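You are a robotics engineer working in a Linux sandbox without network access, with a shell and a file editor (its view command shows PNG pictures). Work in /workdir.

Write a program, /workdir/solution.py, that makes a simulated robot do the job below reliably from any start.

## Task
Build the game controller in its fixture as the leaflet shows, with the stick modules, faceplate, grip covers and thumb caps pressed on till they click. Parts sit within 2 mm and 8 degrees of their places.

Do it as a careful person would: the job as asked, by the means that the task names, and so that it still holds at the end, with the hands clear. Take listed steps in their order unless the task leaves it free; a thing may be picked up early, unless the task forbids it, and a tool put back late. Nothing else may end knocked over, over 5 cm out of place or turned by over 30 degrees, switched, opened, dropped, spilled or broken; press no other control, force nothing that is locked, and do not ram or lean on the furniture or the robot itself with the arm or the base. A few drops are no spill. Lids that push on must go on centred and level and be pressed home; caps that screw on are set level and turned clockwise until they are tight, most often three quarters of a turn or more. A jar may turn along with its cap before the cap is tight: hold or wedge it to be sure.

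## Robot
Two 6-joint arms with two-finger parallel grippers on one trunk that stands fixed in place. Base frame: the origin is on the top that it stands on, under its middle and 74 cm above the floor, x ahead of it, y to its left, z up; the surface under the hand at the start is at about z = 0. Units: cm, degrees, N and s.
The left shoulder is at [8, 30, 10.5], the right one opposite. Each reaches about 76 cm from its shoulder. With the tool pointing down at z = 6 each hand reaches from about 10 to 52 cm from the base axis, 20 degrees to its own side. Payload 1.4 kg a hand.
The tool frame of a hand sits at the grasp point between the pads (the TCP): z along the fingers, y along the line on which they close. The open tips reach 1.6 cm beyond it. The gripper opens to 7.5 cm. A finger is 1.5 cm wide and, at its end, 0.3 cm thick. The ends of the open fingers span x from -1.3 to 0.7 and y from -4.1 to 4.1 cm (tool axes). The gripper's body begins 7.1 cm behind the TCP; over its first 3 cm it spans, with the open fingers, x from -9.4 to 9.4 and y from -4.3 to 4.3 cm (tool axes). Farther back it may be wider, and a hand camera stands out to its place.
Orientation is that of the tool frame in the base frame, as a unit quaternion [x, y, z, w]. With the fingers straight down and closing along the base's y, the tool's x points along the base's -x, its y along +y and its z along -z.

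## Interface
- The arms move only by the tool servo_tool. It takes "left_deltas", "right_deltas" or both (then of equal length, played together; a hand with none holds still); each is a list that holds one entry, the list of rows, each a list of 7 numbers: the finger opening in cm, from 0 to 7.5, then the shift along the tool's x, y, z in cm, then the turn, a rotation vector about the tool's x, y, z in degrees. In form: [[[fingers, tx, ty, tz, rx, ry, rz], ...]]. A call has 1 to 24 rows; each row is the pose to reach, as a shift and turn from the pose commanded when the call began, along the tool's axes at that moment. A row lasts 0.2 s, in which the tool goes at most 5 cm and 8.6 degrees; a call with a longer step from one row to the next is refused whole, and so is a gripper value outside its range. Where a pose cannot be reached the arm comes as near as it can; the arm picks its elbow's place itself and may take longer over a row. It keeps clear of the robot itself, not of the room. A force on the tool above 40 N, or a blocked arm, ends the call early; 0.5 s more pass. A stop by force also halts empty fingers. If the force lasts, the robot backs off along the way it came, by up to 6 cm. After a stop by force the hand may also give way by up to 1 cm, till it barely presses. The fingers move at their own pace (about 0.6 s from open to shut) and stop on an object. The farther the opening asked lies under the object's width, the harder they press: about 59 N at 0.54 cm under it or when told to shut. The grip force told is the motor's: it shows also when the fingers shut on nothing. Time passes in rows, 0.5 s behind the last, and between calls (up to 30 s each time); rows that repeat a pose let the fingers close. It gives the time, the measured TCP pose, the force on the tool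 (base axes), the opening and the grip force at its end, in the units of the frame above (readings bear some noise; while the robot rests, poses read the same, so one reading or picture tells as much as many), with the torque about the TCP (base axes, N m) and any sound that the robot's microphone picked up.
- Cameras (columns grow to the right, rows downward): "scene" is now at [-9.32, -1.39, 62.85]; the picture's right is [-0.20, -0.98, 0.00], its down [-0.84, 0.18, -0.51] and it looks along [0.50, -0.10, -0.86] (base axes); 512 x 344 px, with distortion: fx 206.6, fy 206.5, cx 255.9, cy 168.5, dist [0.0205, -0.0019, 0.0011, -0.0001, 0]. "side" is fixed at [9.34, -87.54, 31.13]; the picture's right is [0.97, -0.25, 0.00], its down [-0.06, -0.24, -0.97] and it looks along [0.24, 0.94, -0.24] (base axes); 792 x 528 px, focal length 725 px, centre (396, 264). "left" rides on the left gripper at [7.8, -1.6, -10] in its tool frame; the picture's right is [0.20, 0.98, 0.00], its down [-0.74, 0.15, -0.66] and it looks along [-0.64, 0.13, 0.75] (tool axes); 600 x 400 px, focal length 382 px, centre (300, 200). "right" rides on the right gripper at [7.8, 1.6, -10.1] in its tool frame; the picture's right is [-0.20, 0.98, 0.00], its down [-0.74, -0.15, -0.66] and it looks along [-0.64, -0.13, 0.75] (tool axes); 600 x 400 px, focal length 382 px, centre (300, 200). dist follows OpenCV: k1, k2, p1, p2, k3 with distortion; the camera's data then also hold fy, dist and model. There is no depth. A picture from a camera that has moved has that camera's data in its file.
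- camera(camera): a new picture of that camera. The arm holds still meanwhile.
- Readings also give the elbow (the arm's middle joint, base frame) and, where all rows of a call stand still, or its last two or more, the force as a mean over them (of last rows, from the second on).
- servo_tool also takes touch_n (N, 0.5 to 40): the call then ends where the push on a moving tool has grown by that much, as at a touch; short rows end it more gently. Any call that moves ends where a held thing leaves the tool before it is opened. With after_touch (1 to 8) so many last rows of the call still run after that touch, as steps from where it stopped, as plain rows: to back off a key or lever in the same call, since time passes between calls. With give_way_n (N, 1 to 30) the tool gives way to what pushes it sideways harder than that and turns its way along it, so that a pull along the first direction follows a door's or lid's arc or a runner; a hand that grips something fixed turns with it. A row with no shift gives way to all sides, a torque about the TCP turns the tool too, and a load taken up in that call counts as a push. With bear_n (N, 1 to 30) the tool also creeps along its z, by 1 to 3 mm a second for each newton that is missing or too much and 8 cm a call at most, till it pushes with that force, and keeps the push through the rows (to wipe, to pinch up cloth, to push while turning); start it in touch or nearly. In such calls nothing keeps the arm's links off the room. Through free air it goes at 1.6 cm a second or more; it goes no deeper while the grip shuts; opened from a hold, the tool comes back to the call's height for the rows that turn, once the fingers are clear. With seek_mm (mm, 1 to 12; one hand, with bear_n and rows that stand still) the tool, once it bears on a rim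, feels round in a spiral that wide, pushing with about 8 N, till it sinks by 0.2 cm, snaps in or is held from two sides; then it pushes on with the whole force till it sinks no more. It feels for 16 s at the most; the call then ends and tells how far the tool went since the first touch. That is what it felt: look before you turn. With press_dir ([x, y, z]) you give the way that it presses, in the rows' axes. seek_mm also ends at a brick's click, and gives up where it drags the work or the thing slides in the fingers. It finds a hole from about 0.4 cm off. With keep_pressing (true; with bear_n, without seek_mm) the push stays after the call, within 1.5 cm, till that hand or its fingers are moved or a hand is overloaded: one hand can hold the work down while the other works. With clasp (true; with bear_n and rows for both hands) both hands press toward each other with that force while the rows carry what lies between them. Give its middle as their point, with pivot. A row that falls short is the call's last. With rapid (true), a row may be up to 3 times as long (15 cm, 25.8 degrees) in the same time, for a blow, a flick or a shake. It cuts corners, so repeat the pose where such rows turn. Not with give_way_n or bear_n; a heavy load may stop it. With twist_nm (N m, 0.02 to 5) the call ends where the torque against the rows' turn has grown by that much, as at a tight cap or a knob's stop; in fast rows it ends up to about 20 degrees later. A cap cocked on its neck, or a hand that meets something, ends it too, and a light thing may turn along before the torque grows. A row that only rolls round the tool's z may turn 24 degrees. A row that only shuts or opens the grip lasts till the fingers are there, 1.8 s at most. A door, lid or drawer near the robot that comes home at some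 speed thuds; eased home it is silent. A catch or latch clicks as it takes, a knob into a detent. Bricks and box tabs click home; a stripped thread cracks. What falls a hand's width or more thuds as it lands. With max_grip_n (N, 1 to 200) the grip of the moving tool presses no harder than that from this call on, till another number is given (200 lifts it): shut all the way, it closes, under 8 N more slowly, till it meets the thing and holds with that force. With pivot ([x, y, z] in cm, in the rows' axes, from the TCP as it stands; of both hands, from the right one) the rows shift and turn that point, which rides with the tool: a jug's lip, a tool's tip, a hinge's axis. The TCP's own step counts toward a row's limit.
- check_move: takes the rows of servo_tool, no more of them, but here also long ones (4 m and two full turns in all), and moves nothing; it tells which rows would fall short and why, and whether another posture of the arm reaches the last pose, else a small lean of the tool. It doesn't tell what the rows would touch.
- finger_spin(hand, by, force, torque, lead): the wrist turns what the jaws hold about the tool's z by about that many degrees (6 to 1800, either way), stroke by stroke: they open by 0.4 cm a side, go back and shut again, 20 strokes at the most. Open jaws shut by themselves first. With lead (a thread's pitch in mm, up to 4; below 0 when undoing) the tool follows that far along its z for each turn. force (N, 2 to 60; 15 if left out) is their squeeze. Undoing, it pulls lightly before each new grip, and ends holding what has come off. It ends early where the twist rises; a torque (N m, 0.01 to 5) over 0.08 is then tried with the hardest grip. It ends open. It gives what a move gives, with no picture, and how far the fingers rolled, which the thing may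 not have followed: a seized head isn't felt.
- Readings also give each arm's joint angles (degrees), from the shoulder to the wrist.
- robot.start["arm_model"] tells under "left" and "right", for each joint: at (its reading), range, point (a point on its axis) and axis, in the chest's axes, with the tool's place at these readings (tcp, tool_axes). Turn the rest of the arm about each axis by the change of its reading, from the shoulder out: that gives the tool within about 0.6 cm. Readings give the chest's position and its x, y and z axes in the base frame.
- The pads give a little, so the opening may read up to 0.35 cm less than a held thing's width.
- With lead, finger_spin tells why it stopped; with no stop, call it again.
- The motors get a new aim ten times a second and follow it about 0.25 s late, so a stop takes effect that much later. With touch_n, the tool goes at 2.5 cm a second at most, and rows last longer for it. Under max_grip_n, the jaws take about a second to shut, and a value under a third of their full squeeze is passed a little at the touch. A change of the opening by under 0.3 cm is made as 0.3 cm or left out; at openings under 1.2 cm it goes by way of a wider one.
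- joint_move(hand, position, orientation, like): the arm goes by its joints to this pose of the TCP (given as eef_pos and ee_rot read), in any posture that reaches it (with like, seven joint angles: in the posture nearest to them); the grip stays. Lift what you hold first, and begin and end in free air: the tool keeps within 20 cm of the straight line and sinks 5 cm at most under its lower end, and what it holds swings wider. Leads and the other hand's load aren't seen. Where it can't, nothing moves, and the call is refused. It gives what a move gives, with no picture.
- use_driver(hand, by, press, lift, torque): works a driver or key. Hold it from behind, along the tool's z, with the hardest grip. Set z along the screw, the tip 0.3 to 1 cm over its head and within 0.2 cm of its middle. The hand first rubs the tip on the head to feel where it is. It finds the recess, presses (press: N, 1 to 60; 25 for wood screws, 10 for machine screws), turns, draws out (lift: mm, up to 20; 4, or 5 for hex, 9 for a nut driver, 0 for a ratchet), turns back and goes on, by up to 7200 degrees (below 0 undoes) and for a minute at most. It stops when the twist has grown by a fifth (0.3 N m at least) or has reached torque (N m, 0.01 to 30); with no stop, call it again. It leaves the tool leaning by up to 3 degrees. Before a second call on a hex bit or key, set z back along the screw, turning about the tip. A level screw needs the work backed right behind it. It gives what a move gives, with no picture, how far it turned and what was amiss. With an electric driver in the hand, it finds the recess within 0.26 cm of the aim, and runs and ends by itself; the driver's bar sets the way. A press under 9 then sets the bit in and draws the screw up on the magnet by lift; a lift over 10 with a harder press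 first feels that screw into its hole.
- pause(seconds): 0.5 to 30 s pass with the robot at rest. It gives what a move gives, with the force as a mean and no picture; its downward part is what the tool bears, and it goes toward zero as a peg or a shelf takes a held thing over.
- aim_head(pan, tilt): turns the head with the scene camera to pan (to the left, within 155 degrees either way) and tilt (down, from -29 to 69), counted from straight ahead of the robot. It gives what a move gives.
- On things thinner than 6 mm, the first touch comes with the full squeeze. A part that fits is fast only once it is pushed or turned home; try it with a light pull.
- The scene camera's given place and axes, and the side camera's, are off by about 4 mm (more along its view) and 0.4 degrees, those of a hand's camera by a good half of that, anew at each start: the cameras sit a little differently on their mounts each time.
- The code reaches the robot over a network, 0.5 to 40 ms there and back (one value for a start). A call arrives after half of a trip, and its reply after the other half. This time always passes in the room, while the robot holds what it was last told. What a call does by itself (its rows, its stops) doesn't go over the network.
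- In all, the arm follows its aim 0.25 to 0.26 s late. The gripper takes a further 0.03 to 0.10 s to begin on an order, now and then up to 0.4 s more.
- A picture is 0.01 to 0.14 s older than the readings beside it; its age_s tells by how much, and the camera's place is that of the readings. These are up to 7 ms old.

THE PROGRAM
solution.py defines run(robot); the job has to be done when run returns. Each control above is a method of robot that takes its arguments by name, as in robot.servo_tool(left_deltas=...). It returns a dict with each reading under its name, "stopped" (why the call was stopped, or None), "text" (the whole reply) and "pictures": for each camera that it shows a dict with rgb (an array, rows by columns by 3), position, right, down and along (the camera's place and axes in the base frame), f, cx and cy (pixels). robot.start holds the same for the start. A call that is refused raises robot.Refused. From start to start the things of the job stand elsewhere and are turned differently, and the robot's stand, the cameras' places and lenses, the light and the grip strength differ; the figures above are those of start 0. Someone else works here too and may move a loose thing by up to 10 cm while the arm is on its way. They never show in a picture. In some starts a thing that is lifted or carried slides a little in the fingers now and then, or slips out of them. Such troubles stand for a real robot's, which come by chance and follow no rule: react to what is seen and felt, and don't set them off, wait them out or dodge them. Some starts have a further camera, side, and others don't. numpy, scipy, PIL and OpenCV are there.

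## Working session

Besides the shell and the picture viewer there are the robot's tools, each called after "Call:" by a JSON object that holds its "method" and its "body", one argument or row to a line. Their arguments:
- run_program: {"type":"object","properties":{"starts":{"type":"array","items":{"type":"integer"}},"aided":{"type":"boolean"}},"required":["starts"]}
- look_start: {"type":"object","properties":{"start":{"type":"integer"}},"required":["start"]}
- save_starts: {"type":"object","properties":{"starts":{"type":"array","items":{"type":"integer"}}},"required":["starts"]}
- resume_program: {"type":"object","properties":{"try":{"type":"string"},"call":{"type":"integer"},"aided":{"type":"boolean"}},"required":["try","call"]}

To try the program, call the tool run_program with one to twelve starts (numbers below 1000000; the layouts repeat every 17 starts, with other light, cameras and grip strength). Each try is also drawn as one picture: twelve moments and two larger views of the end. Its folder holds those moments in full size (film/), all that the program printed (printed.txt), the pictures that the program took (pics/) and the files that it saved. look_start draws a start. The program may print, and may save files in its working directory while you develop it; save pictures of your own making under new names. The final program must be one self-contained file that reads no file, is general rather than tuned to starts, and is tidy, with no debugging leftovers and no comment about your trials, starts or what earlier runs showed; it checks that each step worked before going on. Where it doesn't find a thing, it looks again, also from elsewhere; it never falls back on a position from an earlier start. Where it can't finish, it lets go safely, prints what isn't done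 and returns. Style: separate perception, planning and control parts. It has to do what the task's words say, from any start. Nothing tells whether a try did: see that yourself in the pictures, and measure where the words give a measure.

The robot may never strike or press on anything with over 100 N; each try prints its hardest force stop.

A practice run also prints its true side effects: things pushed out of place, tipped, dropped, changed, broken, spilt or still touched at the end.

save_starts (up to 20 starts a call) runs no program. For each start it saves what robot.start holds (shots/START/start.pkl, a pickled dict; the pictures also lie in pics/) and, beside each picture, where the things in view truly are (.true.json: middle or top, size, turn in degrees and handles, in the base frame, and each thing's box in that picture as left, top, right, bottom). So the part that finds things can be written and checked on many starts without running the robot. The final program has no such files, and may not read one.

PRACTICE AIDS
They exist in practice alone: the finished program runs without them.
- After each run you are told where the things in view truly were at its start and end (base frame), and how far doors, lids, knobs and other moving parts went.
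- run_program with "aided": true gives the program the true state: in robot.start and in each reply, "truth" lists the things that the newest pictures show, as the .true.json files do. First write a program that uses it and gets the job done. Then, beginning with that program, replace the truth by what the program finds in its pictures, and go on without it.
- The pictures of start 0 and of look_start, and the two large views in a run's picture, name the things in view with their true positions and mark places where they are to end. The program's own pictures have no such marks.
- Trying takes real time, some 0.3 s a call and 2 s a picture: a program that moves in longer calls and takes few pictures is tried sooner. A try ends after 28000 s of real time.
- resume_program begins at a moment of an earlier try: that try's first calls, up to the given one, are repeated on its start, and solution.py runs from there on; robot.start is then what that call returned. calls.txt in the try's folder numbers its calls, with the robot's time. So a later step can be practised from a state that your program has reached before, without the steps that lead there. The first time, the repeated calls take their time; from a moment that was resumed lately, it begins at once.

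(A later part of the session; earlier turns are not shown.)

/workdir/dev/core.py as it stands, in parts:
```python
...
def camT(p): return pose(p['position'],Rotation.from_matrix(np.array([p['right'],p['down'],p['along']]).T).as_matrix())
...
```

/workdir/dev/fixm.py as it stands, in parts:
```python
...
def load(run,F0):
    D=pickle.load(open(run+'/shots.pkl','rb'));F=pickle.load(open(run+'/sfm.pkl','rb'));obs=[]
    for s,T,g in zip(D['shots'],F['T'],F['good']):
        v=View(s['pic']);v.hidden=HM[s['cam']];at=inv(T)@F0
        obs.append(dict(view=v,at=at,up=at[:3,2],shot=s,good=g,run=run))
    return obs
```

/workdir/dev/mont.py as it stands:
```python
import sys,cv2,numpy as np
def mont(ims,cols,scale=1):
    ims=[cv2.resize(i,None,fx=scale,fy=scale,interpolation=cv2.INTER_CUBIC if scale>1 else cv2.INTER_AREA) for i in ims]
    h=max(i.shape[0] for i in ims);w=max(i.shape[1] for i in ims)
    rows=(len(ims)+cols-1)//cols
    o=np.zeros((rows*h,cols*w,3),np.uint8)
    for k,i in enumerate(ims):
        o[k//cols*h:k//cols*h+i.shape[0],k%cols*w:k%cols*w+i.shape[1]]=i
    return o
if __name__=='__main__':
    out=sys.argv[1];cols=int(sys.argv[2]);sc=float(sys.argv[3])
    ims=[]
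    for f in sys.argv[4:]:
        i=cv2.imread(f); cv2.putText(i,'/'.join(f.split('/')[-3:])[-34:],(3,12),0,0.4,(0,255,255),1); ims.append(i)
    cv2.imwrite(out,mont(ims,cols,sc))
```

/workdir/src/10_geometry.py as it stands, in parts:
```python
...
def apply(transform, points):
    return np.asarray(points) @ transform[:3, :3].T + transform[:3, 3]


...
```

```bash
cd /workdir && cat src/30_fitting.py dev/core.py dev/xlib.py
```

```text
# =====================================================================================
# Perception, part 1: drawing meshes into a camera and fitting their edges to a picture
# =====================================================================================


class View:
    """A picture with its lens. Poses given to its methods lead from a mesh to the camera."""

    def __init__(self, picture):
        self.rgb = np.ascontiguousarray(picture["rgb"], np.uint8)
        self.f = float(picture["f"])
        self.centre = np.array([picture["cx"], picture["cy"]], float) - 0.5
        self.height, self.width = self.rgb.shape[:2]
        self.smooth = cv2.GaussianBlur(self.rgb.astype(np.float32), (0, 0), 0.6)
        self.hidden = None

    def project(self, points):
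        return points[..., :2] / np.maximum(points[..., 2:], 0.1) * self.f + self.centre

    def rays(self, pixels):
        xy = (np.asarray(pixels, float) - self.centre) / self.f
        return np.concatenate([xy, np.ones_like(xy[..., :1])], -1)

    def window(self, points, margin):
        pixels = self.project(points)
        low = np.clip(np.floor(pixels.min(0)) - margin, 0, (self.width, self.height))
        high = np.clip(np.ceil(pixels.max(0)) + margin + 1, 0, (self.width, self.height))
        return (*low.astype(int), *high.astype(int))


def expand(first, counts):
    """For runs of consecutive integers: which run each member is of, and its value."""
    run = np.repeat(np.arange(len(counts)), counts)
    return run, np.arange(len(run)) + (first - np.cumsum(counts) + counts)[run]


class Drawing:
    """Z-buffer of the items [(mesh, pose), ...] within a window of a view."""

    def __init__(self, view, items, window, up):
        self.x0, self.y0, x1, y1 = window
        width, height = max(x1 - self.x0, 1), max(y1 - self.y0, 1)
        corners = np.concatenate([apply(at, mesh.triangles) for mesh, at in items])
        normals = np.concatenate([mesh.normals @ at[:3, :3].T for mesh, at in items])
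        owners = np.concatenate([np.full(len(mesh.normals), k) for k, (mesh, _) in enumerate(items)])
        colours = np.concatenate([mesh.colours for mesh, _ in items])
        offset = (normals * corners[:, 0]).sum(1)
        pixels = view.project(corners) - (self.x0, self.y0)
        low, high = pixels.min(1), pixels.max(1)
        keep = ((offset < -1e-4) & (corners[..., 2].min(1) > 0.5) & (high >= 0).all(1)
                & (low <= (width - 1, height - 1)).all(1))
        pixels, normals, offset = pixels[keep], normals[keep], offset[keep]
        slope = normals[:, :2] / (view.f * offset[:, None])
        planes = np.c_[slope, normals[:, 2] / offset + slope @ ((self.x0, self.y0) - view.centre)]
        top = np.maximum(np.ceil(low[keep, 1]), 0).astype(int)
        bottom = np.minimum(np.floor(high[keep, 1]), height - 1).astype(int)
        of_row, y = expand(top, np.maximum(bottom - top + 1, 0))
        a, b = pixels[of_row], np.roll(pixels, -1, 1)[of_row]
        share = (y[:, None] - a[..., 1]) / (b[..., 1] - a[..., 1] + 1e-12)
        x = a[..., 0] + share * (b[..., 0] - a[..., 0])
        crosses = (share >= 0) & (share <= 1)
        left = np.clip(np.ceil(np.where(crosses, x, 1e6).min(1)), 0, width).astype(int)
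        right = np.clip(np.floor(np.where(crosses, x, -1e6).max(1)), -1, width - 1).astype(int)
        span, x = expand(left, np.maximum(right - left + 1, 0))
        nearness = (planes[of_row, 1] * y + planes[of_row, 2])[span] + planes[of_row, 0][span] * x
        buffer = np.zeros(width * height, np.int64)
        np.maximum.at(buffer, (y * width)[span] + x, ((nearness * 1e8).astype(np.int64) << 16) + of_row[span] + 1)
        self.face = (buffer & 0xFFFF).reshape(height, width)
        self.planes = np.vstack([np.zeros(3), planes])
        self.owners = np.r_[-1, owners[keep]]
        self.normals = np.vstack([up, normals])
        self.paints = np.vstack([np.zeros(3), colours[keep]])
        self.shades = 0.7 + 0.3 * np.maximum(self.normals @ up, -0.5)

    def faces_at(self, pixels):
        height, width = self.face.shape
        x = np.clip(np.rint(pixels[..., 0]).astype(int) - self.x0, 0, width - 1)
        y = np.clip(np.rint(pixels[..., 1]).astype(int) - self.y0, 0, height - 1)
        return self.face[y, x]

    def depth(self, faces, pixels):
        plane = self.planes[faces]
        nearness = (plane[..., :2] * (pixels - (self.x0, self.y0))).sum(-1) + plane[..., 2]
        return 1 / np.maximum(nearness, 1e-4)


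class Edges:
    """Points on a mesh's visible edges, with the places where the picture has such an edge."""

    def __init__(self, view, mesh, at, others, up, ground, spacing=3.0, drawing=None):
        self.view = view
        eye = inv(at)[:3, 3]
        facing = (mesh.edge_normals * (eye - mesh.edges[:, :1])).sum(2) > 0
        sharp = (mesh.edge_normals[:, 0] * mesh.edge_normals[:, 1]).sum(1) < 0.8
        ends = apply(at, mesh.edges)
        which = np.flatnonzero(((facing[:, 0] != facing[:, 1]) | facing[:, 0] & sharp) & (ends[..., 2].min(1) > 1))
        ends = view.project(ends[which])
        along = ends[:, 1] - ends[:, 0]
        length = np.linalg.norm(along, axis=1)
        counts = np.where(length > 1, np.maximum(np.rint(length / spacing), 1), 0).astype(int)
        run, k = expand(np.zeros(len(counts), int), counts)
        self.edge, self.share = which[run], ((k + 0.5) / counts[run])[:, None]
        self.weight = np.minimum(length[run] / counts[run] / spacing, 1)
        self.points = mesh.edges[self.edge, 0] * (1 - self.share) + mesh.edges[self.edge, 1] * self.share
        self.normal = (unit(along) @ np.array([[0.0, 1.0], [-1.0, 0.0]]))[run]
        self.pixels = view.project(apply(at, self.points))
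        self._keep(((self.pixels > 2) & (self.pixels < (view.width - 3, view.height - 3))).all(1))
        if view.hidden is not None:
            self._keep(~view.hidden[self.pixels[:, 1].astype(int), self.pixels[:, 0].astype(int)])
        self.contrast = np.zeros((len(self.edge), 3))
        self.outline = np.zeros(len(self.edge), bool)
        if not len(self.edge):
            return
        placed = apply(at, self.points)
        drawing = drawing or Drawing(view, [(mesh, at)] + list(others), view.window(placed, 5), up)
        offsets = np.array([-2.4, -1.0, 0.0, 1.0, 2.4])
        faces = drawing.faces_at(self.pixels[:, None] + offsets[:, None] * self.normal[:, None])
        gap = drawing.depth(faces, self.pixels[:, None]) - placed[:, 2:]
        owners = drawing.owners[faces]
        paints = np.where(owners[..., None] < 0, ground, drawing.paints[faces])
        colours = paints * drawing.shades[faces][..., None]
        self.contrast = colours[:, 3] - colours[:, 1]
        self.outline = (owners[:, 1] == 0) != (owners[:, 3] == 0)
        strength = np.abs(self.contrast).max(1)
        crowding = np.maximum(np.abs(colours[:, 0] - colours[:, 1]), np.abs(colours[:, 4] - colours[:, 3])).max(1)
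        self.weight *= np.where(crowding > 0.5 * strength, 0.3, 1.0)
        covered = (gap[:, 1:4] < -0.04).any(1) | ((gap < -0.3) & (owners > 0)).any(1)
        self._keep(~covered & ((strength > 2) | self.outline))

    def _keep(self, chosen):
        for name in ("edge", "share", "weight", "points", "normal", "pixels", "contrast", "outline"):
            if hasattr(self, name):
                setattr(self, name, getattr(self, name)[chosen])

    def responses(self, reach):
        """How much the picture looks like the expected edge, each pixel along the normals."""
        across = np.arange(-reach - 2, reach + 3)[:, None] * self.normal[:, None] + self.pixels[:, None]
        along = self.normal[:, None, ::-1] * (1.2, -1.2)
        profile = sum(cv2.remap(self.view.smooth, (across + k * along).astype(np.float32), None,
                                cv2.INTER_LINEAR, borderMode=cv2.BORDER_REPLICATE) for k in (-1, 0, 1)) / 3
        change = profile[:, 2:] - profile[:, :-2]
        light = change.mean(2)
        level = profile[:, 1:-1] + 4
        tint = change - level * (light / level.mean(2))[..., None]
        wanted_light = self.contrast.mean(1)
        wanted_tint = self.contrast - wanted_light[:, None]
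        coloured = np.linalg.norm(wanted_tint, axis=1) > 12
        certain = np.where(coloured, np.abs(wanted_light) > 45, np.abs(wanted_light) > 4)
        light = light * np.where(wanted_light < 0, -1, 1)[:, None]
        light = np.where(light > 0, light, -light * np.where(certain, 0.25, 1.0)[:, None])
        agreeing = ((change - change.mean(2, keepdims=True)) * unit(wanted_tint)[:, None]).sum(2)
        hue = np.linalg.norm(tint, axis=2)
        response = np.where(coloured[:, None], np.hypot(np.maximum(agreeing, 0), 0.6 * light), light)
        response *= np.where(coloured[:, None] & (agreeing < 0) & (hue > 4), 0.3, 1.0)
        if self.view.hidden is not None:
            x = np.clip(across[:, 1:-1, 0], 0, self.view.width - 1).astype(int)
            y = np.clip(across[:, 1:-1, 1], 0, self.view.height - 1).astype(int)
            response[self.view.hidden[y, x]] = 0
        return response

    def search(self, reach):
        """Keeps the three best edge places within reach of each point."""
        response = self.responses(reach)
        before, middle, after = response[:, :-2], response[:, 1:-1], response[:, 2:]
        peak = np.where((middle >= before) & (middle > after), middle, 0)
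        best = np.argsort(-peak, 1)[:, :3]
        fine = 0.5 * (after - before) / np.maximum(2 * middle - before - after, 1e-6)
        self.found = best - reach + np.clip(np.take_along_axis(fine, best, 1), -0.5, 0.5)
        strength = np.take_along_axis(peak, best, 1)
        self.trust = strength ** 2 / (strength ** 2 + 25) * np.sqrt(strength / np.maximum(strength[:, :1], 1e-6))

    def residuals(self, at, scale):
        """Pixel distances to the likeliest edge places, their weights, and their slopes by position."""
        placed = apply(at, self.points)
        moved = ((self.view.project(placed) - self.pixels) * self.normal).sum(1)
        distance = moved[:, None] - self.found
        belief = self.trust / (1 + (distance / scale) ** 2) ** 2
        rows, best = np.arange(len(moved)), belief.argmax(1)
        depth = np.maximum(placed[:, 2:], 0.1)
        slope = np.c_[self.normal, -(self.normal * placed[:, :2] / depth).sum(1)] * self.view.f / depth
        return distance[rows, best], belief[rows, best] * self.weight, slope @ at[:3, :3]

    def equations(self, at, scale):
        """Normal equations for a twist in the mesh's frame."""
        distance, weight, slope = self.residuals(at, scale)
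        jacobian = np.c_[slope, np.cross(self.points, slope) * DEG]
        return (jacobian.T * weight) @ jacobian, (jacobian.T * weight) @ distance

    def support(self, at):
        """Share of the expected edges that the picture shows in place."""
        return self.residuals(at, 1.5)[1].sum() / max(self.weight.sum(), 1e-6)
import glob,pickle,sys,os,time,json
for _f in sorted(glob.glob('/workdir/src/*.py')):
    exec(compile(open(_f).read(),_f,'exec'))
np.set_printoptions(precision=3,suppress=True,linewidth=200)
from mont import mont
def camT(p): return pose(p['position'],Rotation.from_matrix(np.array([p['right'],p['down'],p['along']]).T).as_matrix())
def meas(r,h): return pose(r[h+'_eef_pos'],Rotation.from_quat(r[h+'_ee_rot']).as_matrix())
def overlay(view,E,at,zoom=2,box=None,gain=200,gamma=.7,size=None):
    if box is None: box=(0,0,view.width,view.height)
    x0,y0,x1,y1=box
    if size: zoom=size/max(x1-x0,y1-y0)
    M=np.array([[zoom,0,-(x0-.5)*zoom-.5],[0,zoom,-(y0-.5)*zoom-.5]])
    im=cv2.warpAffine(view.rgb[...,::-1].copy(),M,(int((x1-x0)*zoom),int((y1-y0)*zoom)),flags=cv2.INTER_CUBIC)
    im=(255*np.clip(im/gain,0,1)**gamma).astype(np.uint8)
    for e,a in zip(E,at):
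        if not len(e.edge): continue
        p=view.project(apply(a,e.points))@M[:,:2].T+M[:,2]
        w=e.residuals(a,1.5)[1]/np.maximum(e.weight,1e-6) if hasattr(e,'found') else np.ones(len(p))
        for q,ww in zip(p,w): cv2.circle(im,tuple(int(v) for v in q*8),8,(0,255,0) if ww>.35 else (0,0,255),-1,cv2.LINE_AA,3)
    return im[::-1,::-1].copy()
import numpy as np, time, os, pickle, json
from scipy.spatial.transform import Rotation as Rot
def rv(v): return Rot.from_rotvec(np.radians(v)).as_matrix()
DOWN=np.diag([-1.,1.,-1.])
def pose(p,R):
    T=np.eye(4);T[:3,:3]=R;T[:3,3]=p;return T
def ori(yaw=0,tilt=0,roll=0):
    # tilt>0: fingers point forward (along heading yaw)
    return rv([0,0,yaw])@rv([0,-tilt,0])@DOWN@rv([0,0,roll])
def meas(r,h): return pose(r[h+'_eef_pos'],Rot.from_quat(r[h+'_ee_rot']).as_matrix())
class Kin:
    def __init__(s,m,chest):
        idx=[0,1,3,4,5,6]
        s.at=np.array(m['at'])[idx]; s.rng=np.array(m['range'])[idx]
        s.pt=np.array(m['point'])[idx]+chest; ax=np.array(m['axis'])[idx]; s.ax=ax/np.linalg.norm(ax,axis=1)[:,None]
        R=Rot.from_matrix(np.array(m['tool_axes']).T).as_matrix()
        s.T0=pose(np.array(m['tcp'])+chest,R)
    def fk(s,q,jac=False):
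        T=np.eye(4);P=[];A=[]
        for i in range(6):
            P.append(T[:3,:3]@s.pt[i]+T[:3,3]);A.append(T[:3,:3]@s.ax[i])
            R=rv(s.ax[i]*(q[i]-s.at[i])); T=T@pose(s.pt[i]-R@s.pt[i],R)
        T=T@s.T0
        if not jac: return T
        P=np.array(P);A=np.array(A)
        return T,np.vstack([np.cross(A,T[:3,3]-P).T,A.T])
    def ik(s,T,q0=None):
        q=(s.at if q0 is None else np.array(q0,float)).copy()
        for _ in range(100):
            C,J=s.fk(q,True)
            e=np.r_[T[:3,3]-C[:3,3],20*Rot.from_matrix(T[:3,:3]@C[:3,:3].T).as_rotvec()]
            if np.abs(e).max()<1e-3: return q,True
            J=J.copy();J[3:]*=20
            d=np.degrees(np.linalg.solve(J.T@J+0.5*np.eye(6),J.T@e))
            d*=min(1,15/np.abs(d).max())
            q=np.clip(q+d,s.rng[:,0],s.rng[:,1])
        return q,False
class X:
    def __init__(s,robot):
        s.rb=robot;s.r=robot.start;s.log=[]
        s.cmd={h:meas(s.r,h) for h in('left','right')}
        s.grip={h:7.5 for h in s.cmd}
        s.n=0
    def call(s,name,**k):
        t=time.time();r=getattr(s.rb,name)(**k);dt=time.time()-t
        if 'time_s' in r: s.r=r
        s.last=r
        s.log.append((name,k,{a:b for a,b in r.items() if a!='pictures'},{c:{a:b for a,b in p.items() if a!='rgb'} for c,p in r.get('pictures',{}).items()},dt,{h:T.copy() for h,T in s.cmd.items()}))
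        return r
    def rows(s,h,T,grip=None,v=4.,w=7.5,hold=0):
        if grip is not None: s.grip[h]=grip
        D=np.linalg.inv(s.cmd[h])@T
        r=np.degrees(Rot.from_matrix(D[:3,:3]).as_rotvec());t=D[:3,3]
        n=int(max(1,np.ceil(np.linalg.norm(t)/v),np.ceil(np.linalg.norm(r)/w)))
        R=[[s.grip[h],*(t*k/n),*(r*k/n)] for k in range(1,n+1)]
        R+= [R[-1]]*hold
        return [[float(x) for x in a] for a in R]
    def go(s,h,T,grip=None,v=4.,w=7.5,hold=0,**k):
        R=s.rows(h,T,grip,v,w,hold)
        if len(R)>24:
            a=np.array(R[19]);M=s.cmd[h]@pose(a[1:4],rv(a[4:]))
            s.go(h,M,grip,v,w); return s.go(h,T,grip,v,w,hold,**k)
        s.cmd[h]=T.copy()
        r=s.call('servo_tool',**{h+'_deltas':[R]},**k)
        if r['stopped']: print('STOP',r['stopped'])
        return r
    def pic(s,c,tag=''):
        import cv2
        r=s.call('camera',camera=c);p=r['pictures'][c]
        s.n+=1
        return p
    def save(s,f='log.pkl'): pickle.dump(s.log,open(f,'wb'))
CAM={'left':([7.8,-1.6,-10.],),'right':([7.8,1.6,-10.1],)}
class J(X):
    """joint-space mover"""
    def __init__(s,robot):
        super().__init__(robot)
        s.K={h:Kin(robot.start['arm_model'][h],np.array(robot.start['chest position'])) for h in('left','right')}
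        s.qc={};s.shots=[];s.t0=time.time()
        p=robot.start['pictures']
        s.TC={h:np.linalg.inv(meas(robot.start,h))@pose(p[h]['position'],np.array([p[h]['right'],p[h]['down'],p[h]['along']]).T) for h in s.K}
    def q(s,h): return np.array(s.r[h+'_joint angles'])[[0,1,3,4,5,6]]
    def sync(s,h,T=None):
        T=meas(s.r,h) if T is None else T
        q,ok=s.K[h].ik(T,s.q(h))
        s.call('joint_move',hand=h,position=[float(v) for v in T[:3,3]],orientation=[float(v) for v in Rot.from_matrix(T[:3,:3]).as_quat()])
        s.cmd[h]=T;s.qc[h]=q
    def ik(s,h,T,m=3):
        K=s.K[h]
        for q0 in (s.qc.get(h),K.at):
            q,ok=K.ik(T,q0)
            if ok and (q>K.rng[:,0]+m).all() and (q<K.rng[:,1]-m).all() and q[2]>15: return q
    def play(s,h,qs,grip=None,**k):
        if grip is not None: s.grip[h]=grip
        K=s.K[h];Ts=[];q0=s.qc[h]
        for q in qs:
            n=1
            while True:
                P=[K.fk(q0+(q-q0)*i/n) for i in range(n+1)]
                if all(np.linalg.norm(a[:3,3]-b[:3,3])<4.5 and Rot.from_matrix(a[:3,:3].T@b[:3,:3]).magnitude()<np.radians(8) for a,b in zip(P,P[1:])): break
                n=n+1+n//4
            Ts+=P[1:];q0=q
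        while Ts:
            ch,Ts=Ts[:20],Ts[20:]
            I=np.linalg.inv(s.cmd[h])
            R=[[float(v) for v in [s.grip[h],*(I@T)[:3,3],*np.degrees(Rot.from_matrix((I@T)[:3,:3]).as_rotvec())]] for T in ch]
            s.cmd[h]=ch[-1]
            r=s.call('servo_tool',**{h+'_deltas':[R]},**k)
            ex=[l for l in r['text'].split('\n') if not l.startswith(('left_','right_','chest','head','time_s','right joints','left joints'))]
            if ex: print(r['time_s'],ex)
        s.qc[h]=q0
        return r
    def line(s,h,T,grip=None,hold=1,step=3,**k):
        A=s.cmd[h];n=int(np.linalg.norm(T[:3,3]-A[:3,3])/step)+1
        q1=s.ik(h,T)
        if q1 is None: return None
        q0=s.qc[h];qs=[]
        for i in range(1,n):
            q=q0+(q1-q0)*i/n;M=s.K[h].fk(q);M[:3,3]=A[:3,3]+(T[:3,3]-A[:3,3])*i/n
            qq,ok=s.K[h].ik(M,q)
            qs.append(qq if ok and (np.abs(qq-s.K[h].rng.T)>2).all() else q)
        return s.play(h,qs+[q1]*(1+hold),grip,**k)
    def shot(s,c,tag=''):
        p=s.pic(c)
        s.shots.append(dict(cam=c,tag=tag,pic=dict(p),r={a:b for a,b in s.r.items() if a not in('pictures','arm_model')},qc={h:q.copy() for h,q in s.qc.items()}))
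        return p
    def view(s,h,pt,yaw,tilt,dist,side=0,up=0,roll=0):
        """tool pose whose camera sees pt at picture direction (side,up) from dist"""
        R=ori(yaw,tilt,roll);C=s.TC[h];d=np.array([side,up,1.]);d/=np.linalg.norm(d)
        return pose(np.array(pt)-R@(C[:3,3]+C[:3,:3]@d*dist),R)
    def dump(s,f='shots.pkl'):
        pickle.dump(dict(shots=s.shots,start={a:b for a,b in s.rb.start.items() if a!='pictures'}),open(f,'wb'));s.save()
        print('real',round(time.time()-s.t0),'s; pictures',len(s.shots))
```

```bash
cd /workdir && cat dev/modelfit.py dev/fixm.py dev/exp/e5.py dev/crop.py dev/mont.py dev/rot.py dev/cal1.py
```

```text
from core import *
GROUND=np.array([95.,125,125])
def shift_search(view,mesh,at,others,up,reach=30,ground=GROUND):
    E=Edges(view,mesh,at,others,up,ground,5.)
    if len(E.edge)<10: return at
    r=E.responses(int(reach*1.45));r=r**2/(r**2+15**2);r=cv2.GaussianBlur(r.astype(np.float32),(7,1),1.5)
    w=E.weight*np.minimum(np.abs(E.contrast).max(1)/30,1)
    g=np.mgrid[-reach:reach+1:2,-reach:reach+1:2].reshape(2,-1).T
    idx=np.rint(g@E.normal.T).astype(int)+r.shape[1]//2
    sc=r[np.arange(len(r))[None],idx]@w;d=g[sc.argmax()]/view.f
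    return pose(rotation=rot([-d[1]/DEG,d[0]/DEG,0]))@at
def refine(view,mesh,at,others,up,P=None,sched=((8,4,2.5),(4,2,1.5),(3,1.2,1)),ground=GROUND,spacing=4.):
    at0=at.copy();W=np.linalg.inv(P) if P is not None else np.eye(6)*1e-2
    H=np.zeros((6,6))
    for reach,s0,s1 in sched:
        E=Edges(view,mesh,at,others,up,ground,spacing)
        if len(E.edge)<5: return at,E,H
        E.search(reach)
        for s in np.geomspace(s0,s1,5):
            H,g=E.equations(at,s)
            at=at@step_of(-np.linalg.solve(H+W,g+W@twist_of(inv(at0)@at)))
    return at,E,H
def fit_model(build,p,free,obs,iters=4,sched=(4,2,1.5),prior=.3,verbose=True,spacing=3.):
    """obs: dicts view, at, up, others, W (6x6 prior info, optional). Optimises p[free] and each at."""
    p0=dict(p)
    for it in range(iters):
        mesh=build(p);D=[]
        for k in free:
            q=dict(p);q[k]+=1e-3;D.append((build(q).edges-mesh.edges)/1e-3)
        D=np.array(D)
        for o in obs:
            o.setdefault('at0',o['at'].copy())
            E=Edges(o['view'],mesh,o['at'],o.get('others',[]),o['up'],o.get('ground',GROUND),spacing);o['E']=E
            if len(E.edge)>5:
                E.search(sched[0]);o['D']=D[:,E.edge,0]*(1-E.share)+D[:,E.edge,1]*E.share
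        for s in np.geomspace(sched[1],sched[2],5):
            A=np.eye(len(free))/prior**2;b=np.array([p[k]-p0[k] for k in free])/prior**2;back=[];sq=0;sw=0
            for o in obs:
                E=o['E']
                if len(E.edge)<=5: continue
                d,w,sl=E.residuals(o['at'],s);J=np.c_[sl,np.cross(E.points,sl)*DEG];Jp=np.einsum('knj,nj->nk',o['D'],sl)
                W=o.get('W',np.eye(6)*1e-1)
                Hi=np.linalg.inv((J.T*w)@J+W);B=(J.T*w)@Jp;g=(J.T*w)@d+W@twist_of(inv(o['at0'])@o['at'])
                A+=(Jp.T*w)@Jp-B.T@Hi@B;b+=(Jp.T*w)@d-B.T@Hi@g;back.append((o,Hi,B,g));sq+=w@d**2;sw+=w.sum()
            dp=-np.linalg.solve(A,b)
            for k,v in zip(free,dp): p[k]+=v
            for o,Hi,B,g in back:
                o['at']=o['at']@step_of(-Hi@(g+B@dp));o['E'].points=o['E'].points+np.einsum('k,knj->nj',dp,o['D'])
        if verbose: print('it',it,'rms',round(np.sqrt(sq/sw),3),'support',np.round(np.mean([o['E'].support(o['at']) for o,*_ in back]),3))
    sd=np.sqrt(np.diag(np.linalg.inv(A)))
    if verbose: print(', '.join(f'{k}={p[k]:.3f}'+(f'(?{s:.2f})' if s>.02 else '') for k,s in zip(free,sd)))
    return p
from modelfit import *
STEEL=(150,146,140);BLUE=(55,100,150);BLACK=(62,62,62);FLOOR=(52,52,52)
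P=dict(px=6.35,py=9.75,pz=.8,sx0=-.95,sx1=4.55,sy=7.9,sr=2.2,wall=.22,rim=2.1,floor=1.1,
 n0=3.0,n1=4.9,nz=1.55,l0=2.9,l1=5.0,lx=3.95,bx0=-.65,bx1=2.65,by=2.5,bw=.15,bz=1.55,
 pinx=2.85,piny=3.15,pinR=.38,pinr=.2,pinz=1.95,pint=2.8,kx0=-.55,kx1=-.15,ky0=5.05,ky1=6.05,kz=1.95,
 fx0=-2.4,fx1=-1.45,fy=3.,fz=1.6,rx0=4.6,rx1=5.4,ry=2.1,ex0=-1.,ex1=.9,ey0=7.95,ey1=8.9,
 g0=4.4,g1=7.9,gx=-1.,gcx=-3.6,gcy=6.55,gr=1.4,ga0=-80,ga1=-268,gw=.3,lw=.15,lz=2.35,gf=1.1,
 cx0=-3.35,cx1=-1.45,cy0=5.6,cy1=7.55,cw=.13,cz=1.7,scx=5.6,scy=9.,scr=.35)
def grip_outline(p):
    if 'q0x' in p: return np.array([(p['gx'],p['g1']),(p['gx'],p['g0'])]+[(p[f'q{i}x'],p[f'q{i}y']) for i in (0,1,3,4,5,6)])
    return np.vstack([[(p['gx'],p['g1']),(p['gx'],p['g0'])],arc(p['gcx'],p['gcy'],p['gr'],-105,-270,7)])
def build(p):
    plate=prism(rect(p['px0'],p['px1'],-p['py'],p['py']),p['pb'],p['pz'],(100,125,125),top_colour=STEEL);k=plate.edges[:,:,2].min(1)>.5;plate.edges=plate.edges[k];plate.edge_normals=plate.edge_normals[k]
    z=p['pz']
    blocks=join(prism(rect(p['fx0'],p['fx1'],-p['fy'],p['fy']),z,p['fz'],BLUE),prism(rect(p['rx0'],p['rx1'],-p['ry'],p['ry']),z,p['fz'],BLUE),
        both_sides(prism(rect(p['ex0'],p['ex1'],p['ey0'],p['ey1']),z,p['fz'],BLUE)))
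    def body(d):
        a=arc(p['sx1']-p['sr'],p['sy']-p['sr'],p['sr']-d,0,90,7)
        return np.vstack([a,[(p['sx0']+d,p['sy']-d),(p['sx0']+d,-p['sy']+d)],(a*(1,-1))[::-1]])
    w=p['wall'];x1=p['sx1']
    u=np.vstack([[(x1,p['n1'])],body(0),[(x1,-p['n1']),(x1-w,-p['n1'])],body(w)[::-1],[(x1-w,p['n1'])]])
    G=grip_outline(p)
    side=join(prism(rect(p['lx'],x1,p['l0'],p['l1']),p['floor'],p['nz'],BLACK),
        lathe([(p['pinR'],p['floor']),(p['pinR'],p['pinz'])],BLACK,p['pinx'],p['piny'],12),lathe([(p['pinr'],p['pinz']),(p['pinr'],p['pint'])],BLACK,p['pinx'],p['piny'],10),
        prism(rect(p['kx0'],p['kx1'],p['ky0'],p['ky1']),p['floor'],p['kz'],BLACK),
        loft([(inset(G,p['ch']),z),(G,z+p['chz']),(G,p['rim'])],BLACK,[inset(G,p['gw']+p['lw'])]),frame(inset(G,p['gw']),p['lw'],p['rim'],p['lz'],BLACK),prism(inset(G,p['gw']+.1),z,p['gf'],FLOOR),
        frame(rect(p['cx0'],p['cx1'],p['cy0'],p['cy1']),p['cw'],p['gf'],p['cz'],BLACK),prism(rect(p['gx']-.05,p['sx0']+.05,4.6,7.85),z,p['rim'],BLACK))
    return join(plate,blocks,prism(u,p['floor'],p['rim'],BLACK),prism(rect(x1-w,x1,-p['n0'],p['n0']),p['floor'],p['rim'],BLACK),loft([(body(p['bch']),z),(body(0),p['floor'])],BLACK,top_colour=FLOOR),
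        frame(rect(p['bx0'],p['bx1'],-p['by'],p['by']),p['bw'],p['floor'],p['bz'],BLACK),both_sides(side))

def handmask(h):
    m=np.zeros((400,600),np.uint8)
    cv2.fillPoly(m,[np.array([(0,0),(140,0),(200,270),(188,276),(148,228),(0,115)]),np.array([(305,0),(590,0),(550,60),(447,175),(415,238),(398,236),(378,100),(375,35),(312,35)])],1)
    m=cv2.dilate(m,cv2.getStructuringElement(cv2.MORPH_ELLIPSE,(31,31)))[::-1,::-1]
    return (m if h=='right' else m[:,::-1])>0
HM={h:handmask(h) for h in('left','right')}
def load(run,F0):
    D=pickle.load(open(run+'/shots.pkl','rb'));F=pickle.load(open(run+'/sfm.pkl','rb'));obs=[]
    for s,T,g in zip(D['shots'],F['T'],F['good']):
        v=View(s['pic']);v.hidden=HM[s['cam']];at=inv(T)@F0
        obs.append(dict(view=v,at=at,up=at[:3,2],shot=s,good=g,run=run))
    return obs
def run(robot):
    x=J(robot)
    rg=np.random.default_rng(1)
    for h in('left','right'): x.sync(h)
    home={h:x.cmd[h].copy() for h in x.cmd}
    s0=abs(robot.start['head pan, tilt'][0]+11.8)<.1
    h,sg=('right',-1) if s0 else ('left',1)
    want=['battery pack','direction pad','yellow face button','centre button','orange stick module','orange thumb cap'] if s0 else ['rumble motor','shoulder button','left grip cover','orange stick module']
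    for t in robot.start['truth']:
        if t['name'] not in want: continue
        V=[];big=t['size'][0]>10
        for _ in range(6000):
            pt=np.array(t['centre'])+([0,rg.uniform(-5,5),0] if big else 0)
            T=x.view(h,pt,rg.uniform(-150,150),rg.uniform(-25,35),rg.uniform(13,18) if big else rg.uniform(12,18),rg.uniform(-.1,.1),rg.uniform(-.36,-.05))
            pts=np.array([[0,4,1.6],[0,-4,1.6],[-9.4,4.3,-7.1],[-9.4,-4.3,-7.1],[10,0,-9]])@T[:3,:3].T+T[:3,3]
            if pts[:,2].min()<4.3 or pts[:,0].max()>52 or pts[:,0].min()<10 or (sg*pts[:,1]).min()<-15: continue
            q=x.ik(h,T)
            if q is not None:
                d=(T@x.TC[h])[:3,3]-pt;V.append((q,T,d/np.linalg.norm(d)))
            if len(V)==70: break
        if not V: continue
        W=[V.pop(int(np.argmax([v[2][2] for v in V])))]
        while V and len(W)<(16 if big else 10):
            W.append(V.pop(int(np.argmax([min(np.linalg.norm(v[2]-w[2]) for w in W) for v in V]))))
        while W:
            i=np.argmin([np.abs(w[0]-x.qc[h]).max() for w in W]);q,T,_=W.pop(i)
            x.line(h,T,hold=2);x.shot(h,t)
    x.line(h,home[h])
    x.dump()
import sys;sys.path.insert(0,'/workdir/dev')
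from xlib import *
import cv2
from mont import mont
def crops(S,T,masks,pt,rad,n=6,size=440,gain=170,gamma=.7,sel=None,minel=0):
    C=[]
    for i,(s,t) in enumerate(zip(S,T)):
        if sel is not None and not sel[i]: continue
        c=(np.array(pt)-t[:3,3])@t[:3,:3];u,v=c[:2]/c[2]*381.8+[299.5,199.5];r=rad/c[2]*381.8
        if c[2]<3 or not(r*.7<u<600-r*.7 and r*.7<v<400-r*.7): continue
        if masks is not None and masks[s['cam']][int(max(0,v-r*.7)):int(v+r*.7),int(max(0,u-r*.7)):int(u+r*.7)].mean()>.1: continue
        d=t[:3,3]-pt;C.append((np.linalg.norm(d),i,u,v,r,d/np.linalg.norm(d)))
    C.sort(key=lambda a:a[0]);out=[];ch=[]
    while C and len(out)<n:
        j=np.argmax([(min(np.linalg.norm(c[5]-d) for d in ch) if ch else 1)/c[0] for c in C]);_,i,u,v,r,d=C.pop(j);ch.append(d)
        k=size/(2*r);M=np.array([[-k,0,size/2+k*u],[0,-k,size/2+k*v]])
        im=cv2.warpAffine(S[i]['pic']['rgb'][...,::-1],M,(size,size),flags=cv2.INTER_CUBIC)
        im=(255*np.clip(im/gain,0,1)**gamma).astype(np.uint8);cv2.putText(im,f'{i} az{np.degrees(np.arctan2(d[1],d[0])):.0f} el{np.degrees(np.arcsin(d[2])):.0f}',(3,12),0,.45,(0,255,255),1);out.append(im)
    return out
if __name__=='__main__':
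    run='/workdir/runs/006_start0'
    D=pickle.load(open(run+'/shots.pkl','rb'));F=pickle.load(open(run+'/sfm.pkl','rb'));S=D['shots']
    sel=[s['cam']=='right' for s in S]
    o=crops(S,F['T'],F['masks'],[28.8,-12.3,2.6],2.6,4,sel=sel,gain=120)+crops(S,F['T'],F['masks'],[28.8,.8,2.6],2.6,4,sel=sel,gain=120)+crops(S,F['T'],F['masks'],[34.8,-9.5,2.6],2.2,4,sel=sel,gain=120)
    cv2.imwrite('/workdir/dev/v/a.png',mont(o,4))
import sys,cv2,numpy as np
def mont(ims,cols,scale=1):
    ims=[cv2.resize(i,None,fx=scale,fy=scale,interpolation=cv2.INTER_CUBIC if scale>1 else cv2.INTER_AREA) for i in ims]
    h=max(i.shape[0] for i in ims);w=max(i.shape[1] for i in ims)
    rows=(len(ims)+cols-1)//cols
    o=np.zeros((rows*h,cols*w,3),np.uint8)
    for k,i in enumerate(ims):
        o[k//cols*h:k//cols*h+i.shape[0],k%cols*w:k%cols*w+i.shape[1]]=i
    return o
if __name__=='__main__':
    out=sys.argv[1];cols=int(sys.argv[2]);sc=float(sys.argv[3])
    ims=[]
    for f in sys.argv[4:]:
        i=cv2.imread(f); cv2.putText(i,'/'.join(f.split('/')[-3:])[-34:],(3,12),0,0.4,(0,255,255),1); ims.append(i)
    cv2.imwrite(out,mont(ims,cols,sc))
import sys,cv2,numpy as np
from mont import mont
out=sys.argv[1];cols=int(sys.argv[2]);sc=float(sys.argv[3])
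ims=[]
for f in sys.argv[4:]:
    i=cv2.imread(f)[::-1,::-1].copy(); cv2.putText(i,f.split('/')[-1],(3,12),0,0.4,(0,255,255),1); ims.append(i)
cv2.imwrite(out,mont(ims,cols,sc))
from core import *
from xlib import Kin
from scipy.optimize import least_squares
O=pickle.load(open('poses.pkl','rb'))
IDX=[0,1,3,4,5,6]
def bestq(K,r,h):
    q=np.array(r[h+'_joint angles'])[IDX];q0=q.copy();M=meas(r,h)
    C,J=K.fk(q,True);e=np.r_[M[:3,3]-C[:3,3],rotvec(M[:3,:3]@C[:3,:3].T)];J=J*np.r_[[DEG]*3,1,1,1][:,None]
    w=1/np.array([.012]*3+[.06]*3)**2
    return q+np.linalg.solve((J.T*w)@J+np.eye(6)/.03**2,(J.T*w)@e),e
for run in(9,0,6):
    run=f'/workdir/runs/006_start{run}';st=pickle.load(open(run+'/shots.pkl','rb'))['start']
    for h in('right','left'):
        K=Kin(st['arm_model'][h],np.array(st['chest position']))
        ob=[o for o in O if o['run']==run and o['cam']==h and o['sup']>.5]
        Q=np.array([bestq(K,o['r'],h)[0] for o in ob]);fe=np.array([bestq(K,o['r'],h)[1] for o in ob])
        TC=inv(meas(ob[0]['r'],h))@ob[0]['T0']
        F0=np.mean([(o['T0']@o['at'])[:3,3] for o in ob],0)
        # per picture joint errors (fixture pose & hand-eye common)
        def res(x,full=False):
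            F=flat(x[0],x[1],0,x[2]);he=TC@step_of(x[3:9]);R=[]
            for o,q in zip(ob,Q):
                T=F@inv(o['at'])@inv(he);qq=q+x[9:15]
                C,J=K.fk(qq,True);e=np.r_[T[:3,3]-C[:3,3],rotvec(T[:3,:3]@C[:3,:3].T)]
                R.append(np.linalg.solve(J*np.r_[[DEG]*3,1,1,1][:,None],e) if full else e*[10,10,10,3,3,3])
            return np.array(R) if full else np.r_[np.ravel(R),x[3:9]/.25,x[9:]/3,x[2]/.5]
        s=least_squares(res,np.r_[F0[:2],np.zeros(13)]);x=s.x
        print(run[-6:],h,len(ob),'fkerr',fe.std(0),'F',x[:3],'he',x[3:9],'off',x[9:])
        e=s.fun[:6*len(ob)].reshape(-1,6)/[10,10,10,3,3,3];dq=res(x,True);print('    res',e.std(0),'dq',dq.std(0))
        lag=np.array([o['qc'][h] for o in ob])-Q
        print('    corr lag',np.array([np.polyfit(lag[:,j],dq[:,j],1)[0] for j in range(6)]),np.array([np.corrcoef(lag[:,j],dq[:,j])[0,1] for j in range(6)]))
```

View /workdir/start0/pics/000_scene.png

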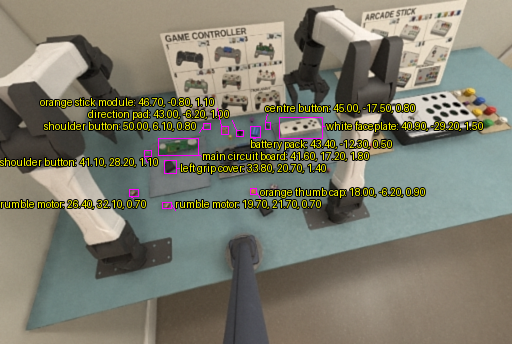

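View /workdir/start0/pics/000_side.png

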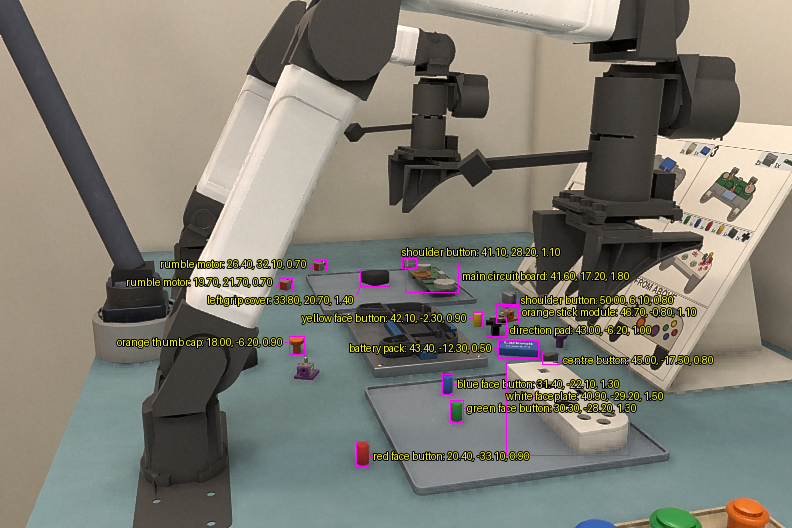

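```bash
cd /workdir/dev && python3 rot.py v/a.png 2 1.4 ../runs/004_start0/pics/003_right.png ../runs/004_start0/pics/005_right.png ../runs/004_start0/pics/008_right.png ../runs/004_start0/pics/010_right.png; ls ../runs/004_start0/pics | head -40
```

```text
000_left.json
000_left.png
000_right.json
000_right.png
000_scene.json
000_scene.png
000_side.json
000_side.png
003_right.json
003_right.png
005_right.json
005_right.png
008_right.json
008_right.png
010_right.json
010_right.png
012_right.json
012_right.png
014_right.json
014_right.png
016_right.json
016_right.png
019_right.json
019_right.png
021_right.json
021_right.png
023_right.json
023_right.png
025_right.json
025_right.png
027_right.json
027_right.png
030_right.json
030_right.png
032_right.json
032_right.png
034_right.json
034_right.png
036_right.json
036_right.png
```

View /workdir/dev/v/a.png

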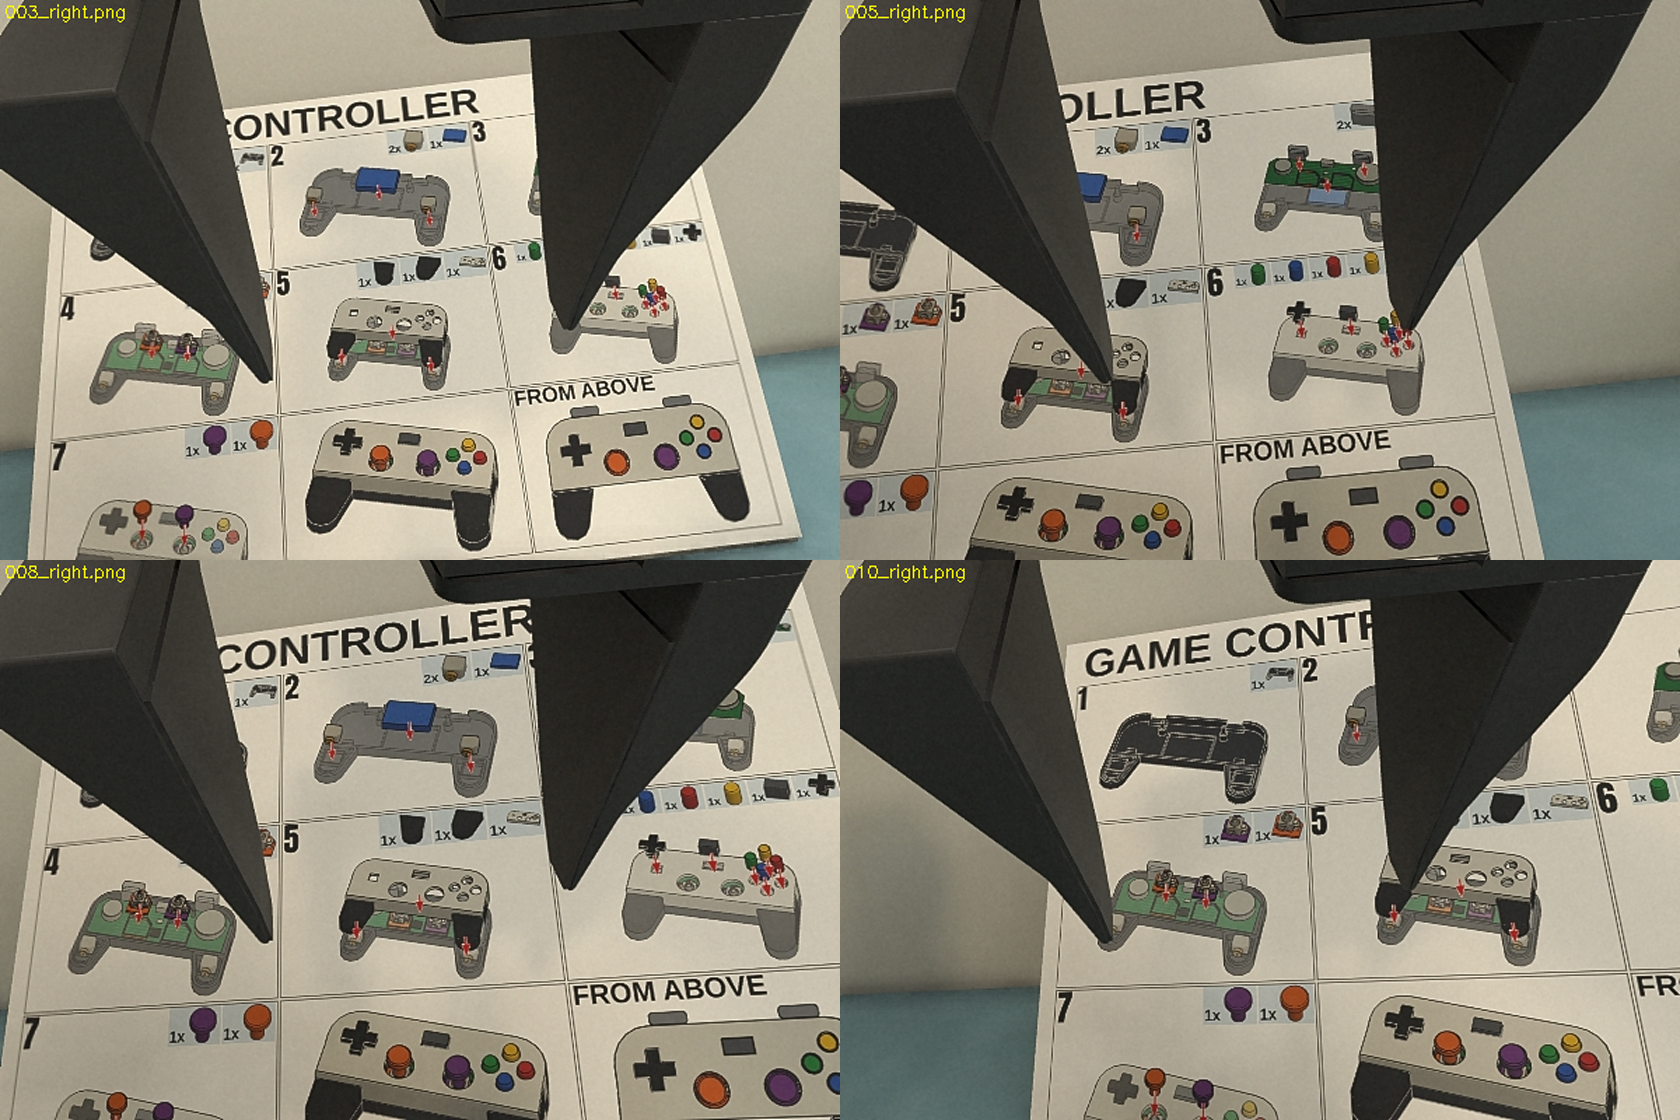

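```bash
cd /workdir/dev && cat > pc.py <<'EOF'
from core import *
def partcrops(run,name,size=330,gain=200,n=10,k=0,radk=.85):
    D=pickle.load(open(f'/workdir/runs/{run}/shots.pkl','rb'));out=[]
    for i,s in enumerate(D['shots']):
        t=s['tag']
        if not isinstance(t,dict) or t['name']!=name: continue
        T=camT(s['pic']);c=apply(inv(T),t['centre']);u,v=c[:2]/c[2]*381.8+[299.5,199.5];r=(max(t['size'])*radk+.9)/c[2]*381.8
        kk=size/(2*r);M=np.array([[-kk,0,size/2+kk*u],[0,-kk,size/2+kk*v]])
        im=cv2.warpAffine(s['pic']['rgb'][...,::-1].copy(),M,(size,size),flags=cv2.INTER_CUBIC)
        im=(255*np.clip(im/gain,0,1)**.7).astype(np.uint8);cv2.putText(im,f'{i}',(3,12),0,.45,(0,255,255),1);out.append(im)
    return out[:n]
if __name__=='__main__':
    o=[]
    for nm in('orange stick module','orange thumb cap','direction pad','centre button'): o+=partcrops('008_start0',nm)[::2]
    cv2.imwrite('v/a.png',mont(o,5))
EOF
python3 pc.py; python3 -c "
import json;d=json.load(open('/workdir/shots/0/pics/000_side.true.json'));print(json.dumps(d)[:1500])"
```

```text
{"time_s": 0.0, "things": [{"name": "battery pack", "centre": [43.4, -12.3, 0.5], "size": [4.6, 3.0, 0.9], "yaw": -24.0, "tilt": 0, "foot_top_z": [0.0, 0.9], "box": [498, 340, 538, 358]}, {"name": "main circuit board", "centre": [41.6, 17.2, 1.8], "size": [14.4, 4.4, 1.0], "yaw": -90.0, "tilt": 0, "foot_top_z": [1.3, 2.3], "box": [405, 263, 458, 292]}, {"name": "rumble motor", "centre": [19.7, 21.7, 0.7], "size": [1.6, 2.1, 1.5], "yaw": 141.0, "tilt": 0, "foot_top_z": [0.0, 1.5], "box": [279, 278, 292, 291]}, {"name": "shoulder button", "centre": [41.1, 28.2, 1.1], "size": [2.4, 1.3, 1.6], "yaw": -147.0, "tilt": 24, "foot_top_z": [-0.1, 2.4], "box": [402, 258, 416, 268]}, {"name": "rumble motor",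 "centre": [26.4, 32.1, 0.7], "size": [1.6, 2.1, 1.5], "yaw": 128.0, "tilt": 0, "foot_top_z": [0.0, 1.5], "box": [313, 260, 326, 271]}, {"name": "shoulder button", "centre": [50.0, 6.1, 0.8], "size": [2.4, 1.3, 1.6], "yaw": 97.0, "tilt": 0, "foot_top_z": [0.0, 1.6], "box": [501, 291, 517, 306]}, {"name": "yellow face button", "centre": [42.1, -2.3, 0.9], "size": [1.1, 1.1, 1.8], "yaw": -110.0, "tilt": 0, "foot_top_z": [0.0, 1.8], "box": [473, 312, 482, 327]}, {"name": "red face button", "centre": [20.4, -33.1, 0.9], "size": [1.1, 1.1, 1.8], "yaw": -147.0, "tilt": 0, "foot_top_z": [0.0, 1.8], "box": [356, 441, 369, 466]}, {"name": "blue face button", "centre": [31.4, -22.1, 1.3], "size": [1.1, 1.1, 1.8], "yaw": 135.0, "tilt": 0, "foot_top_z": [0.4, 2.2], "box": [442, 374, 453, 394]}, {
```

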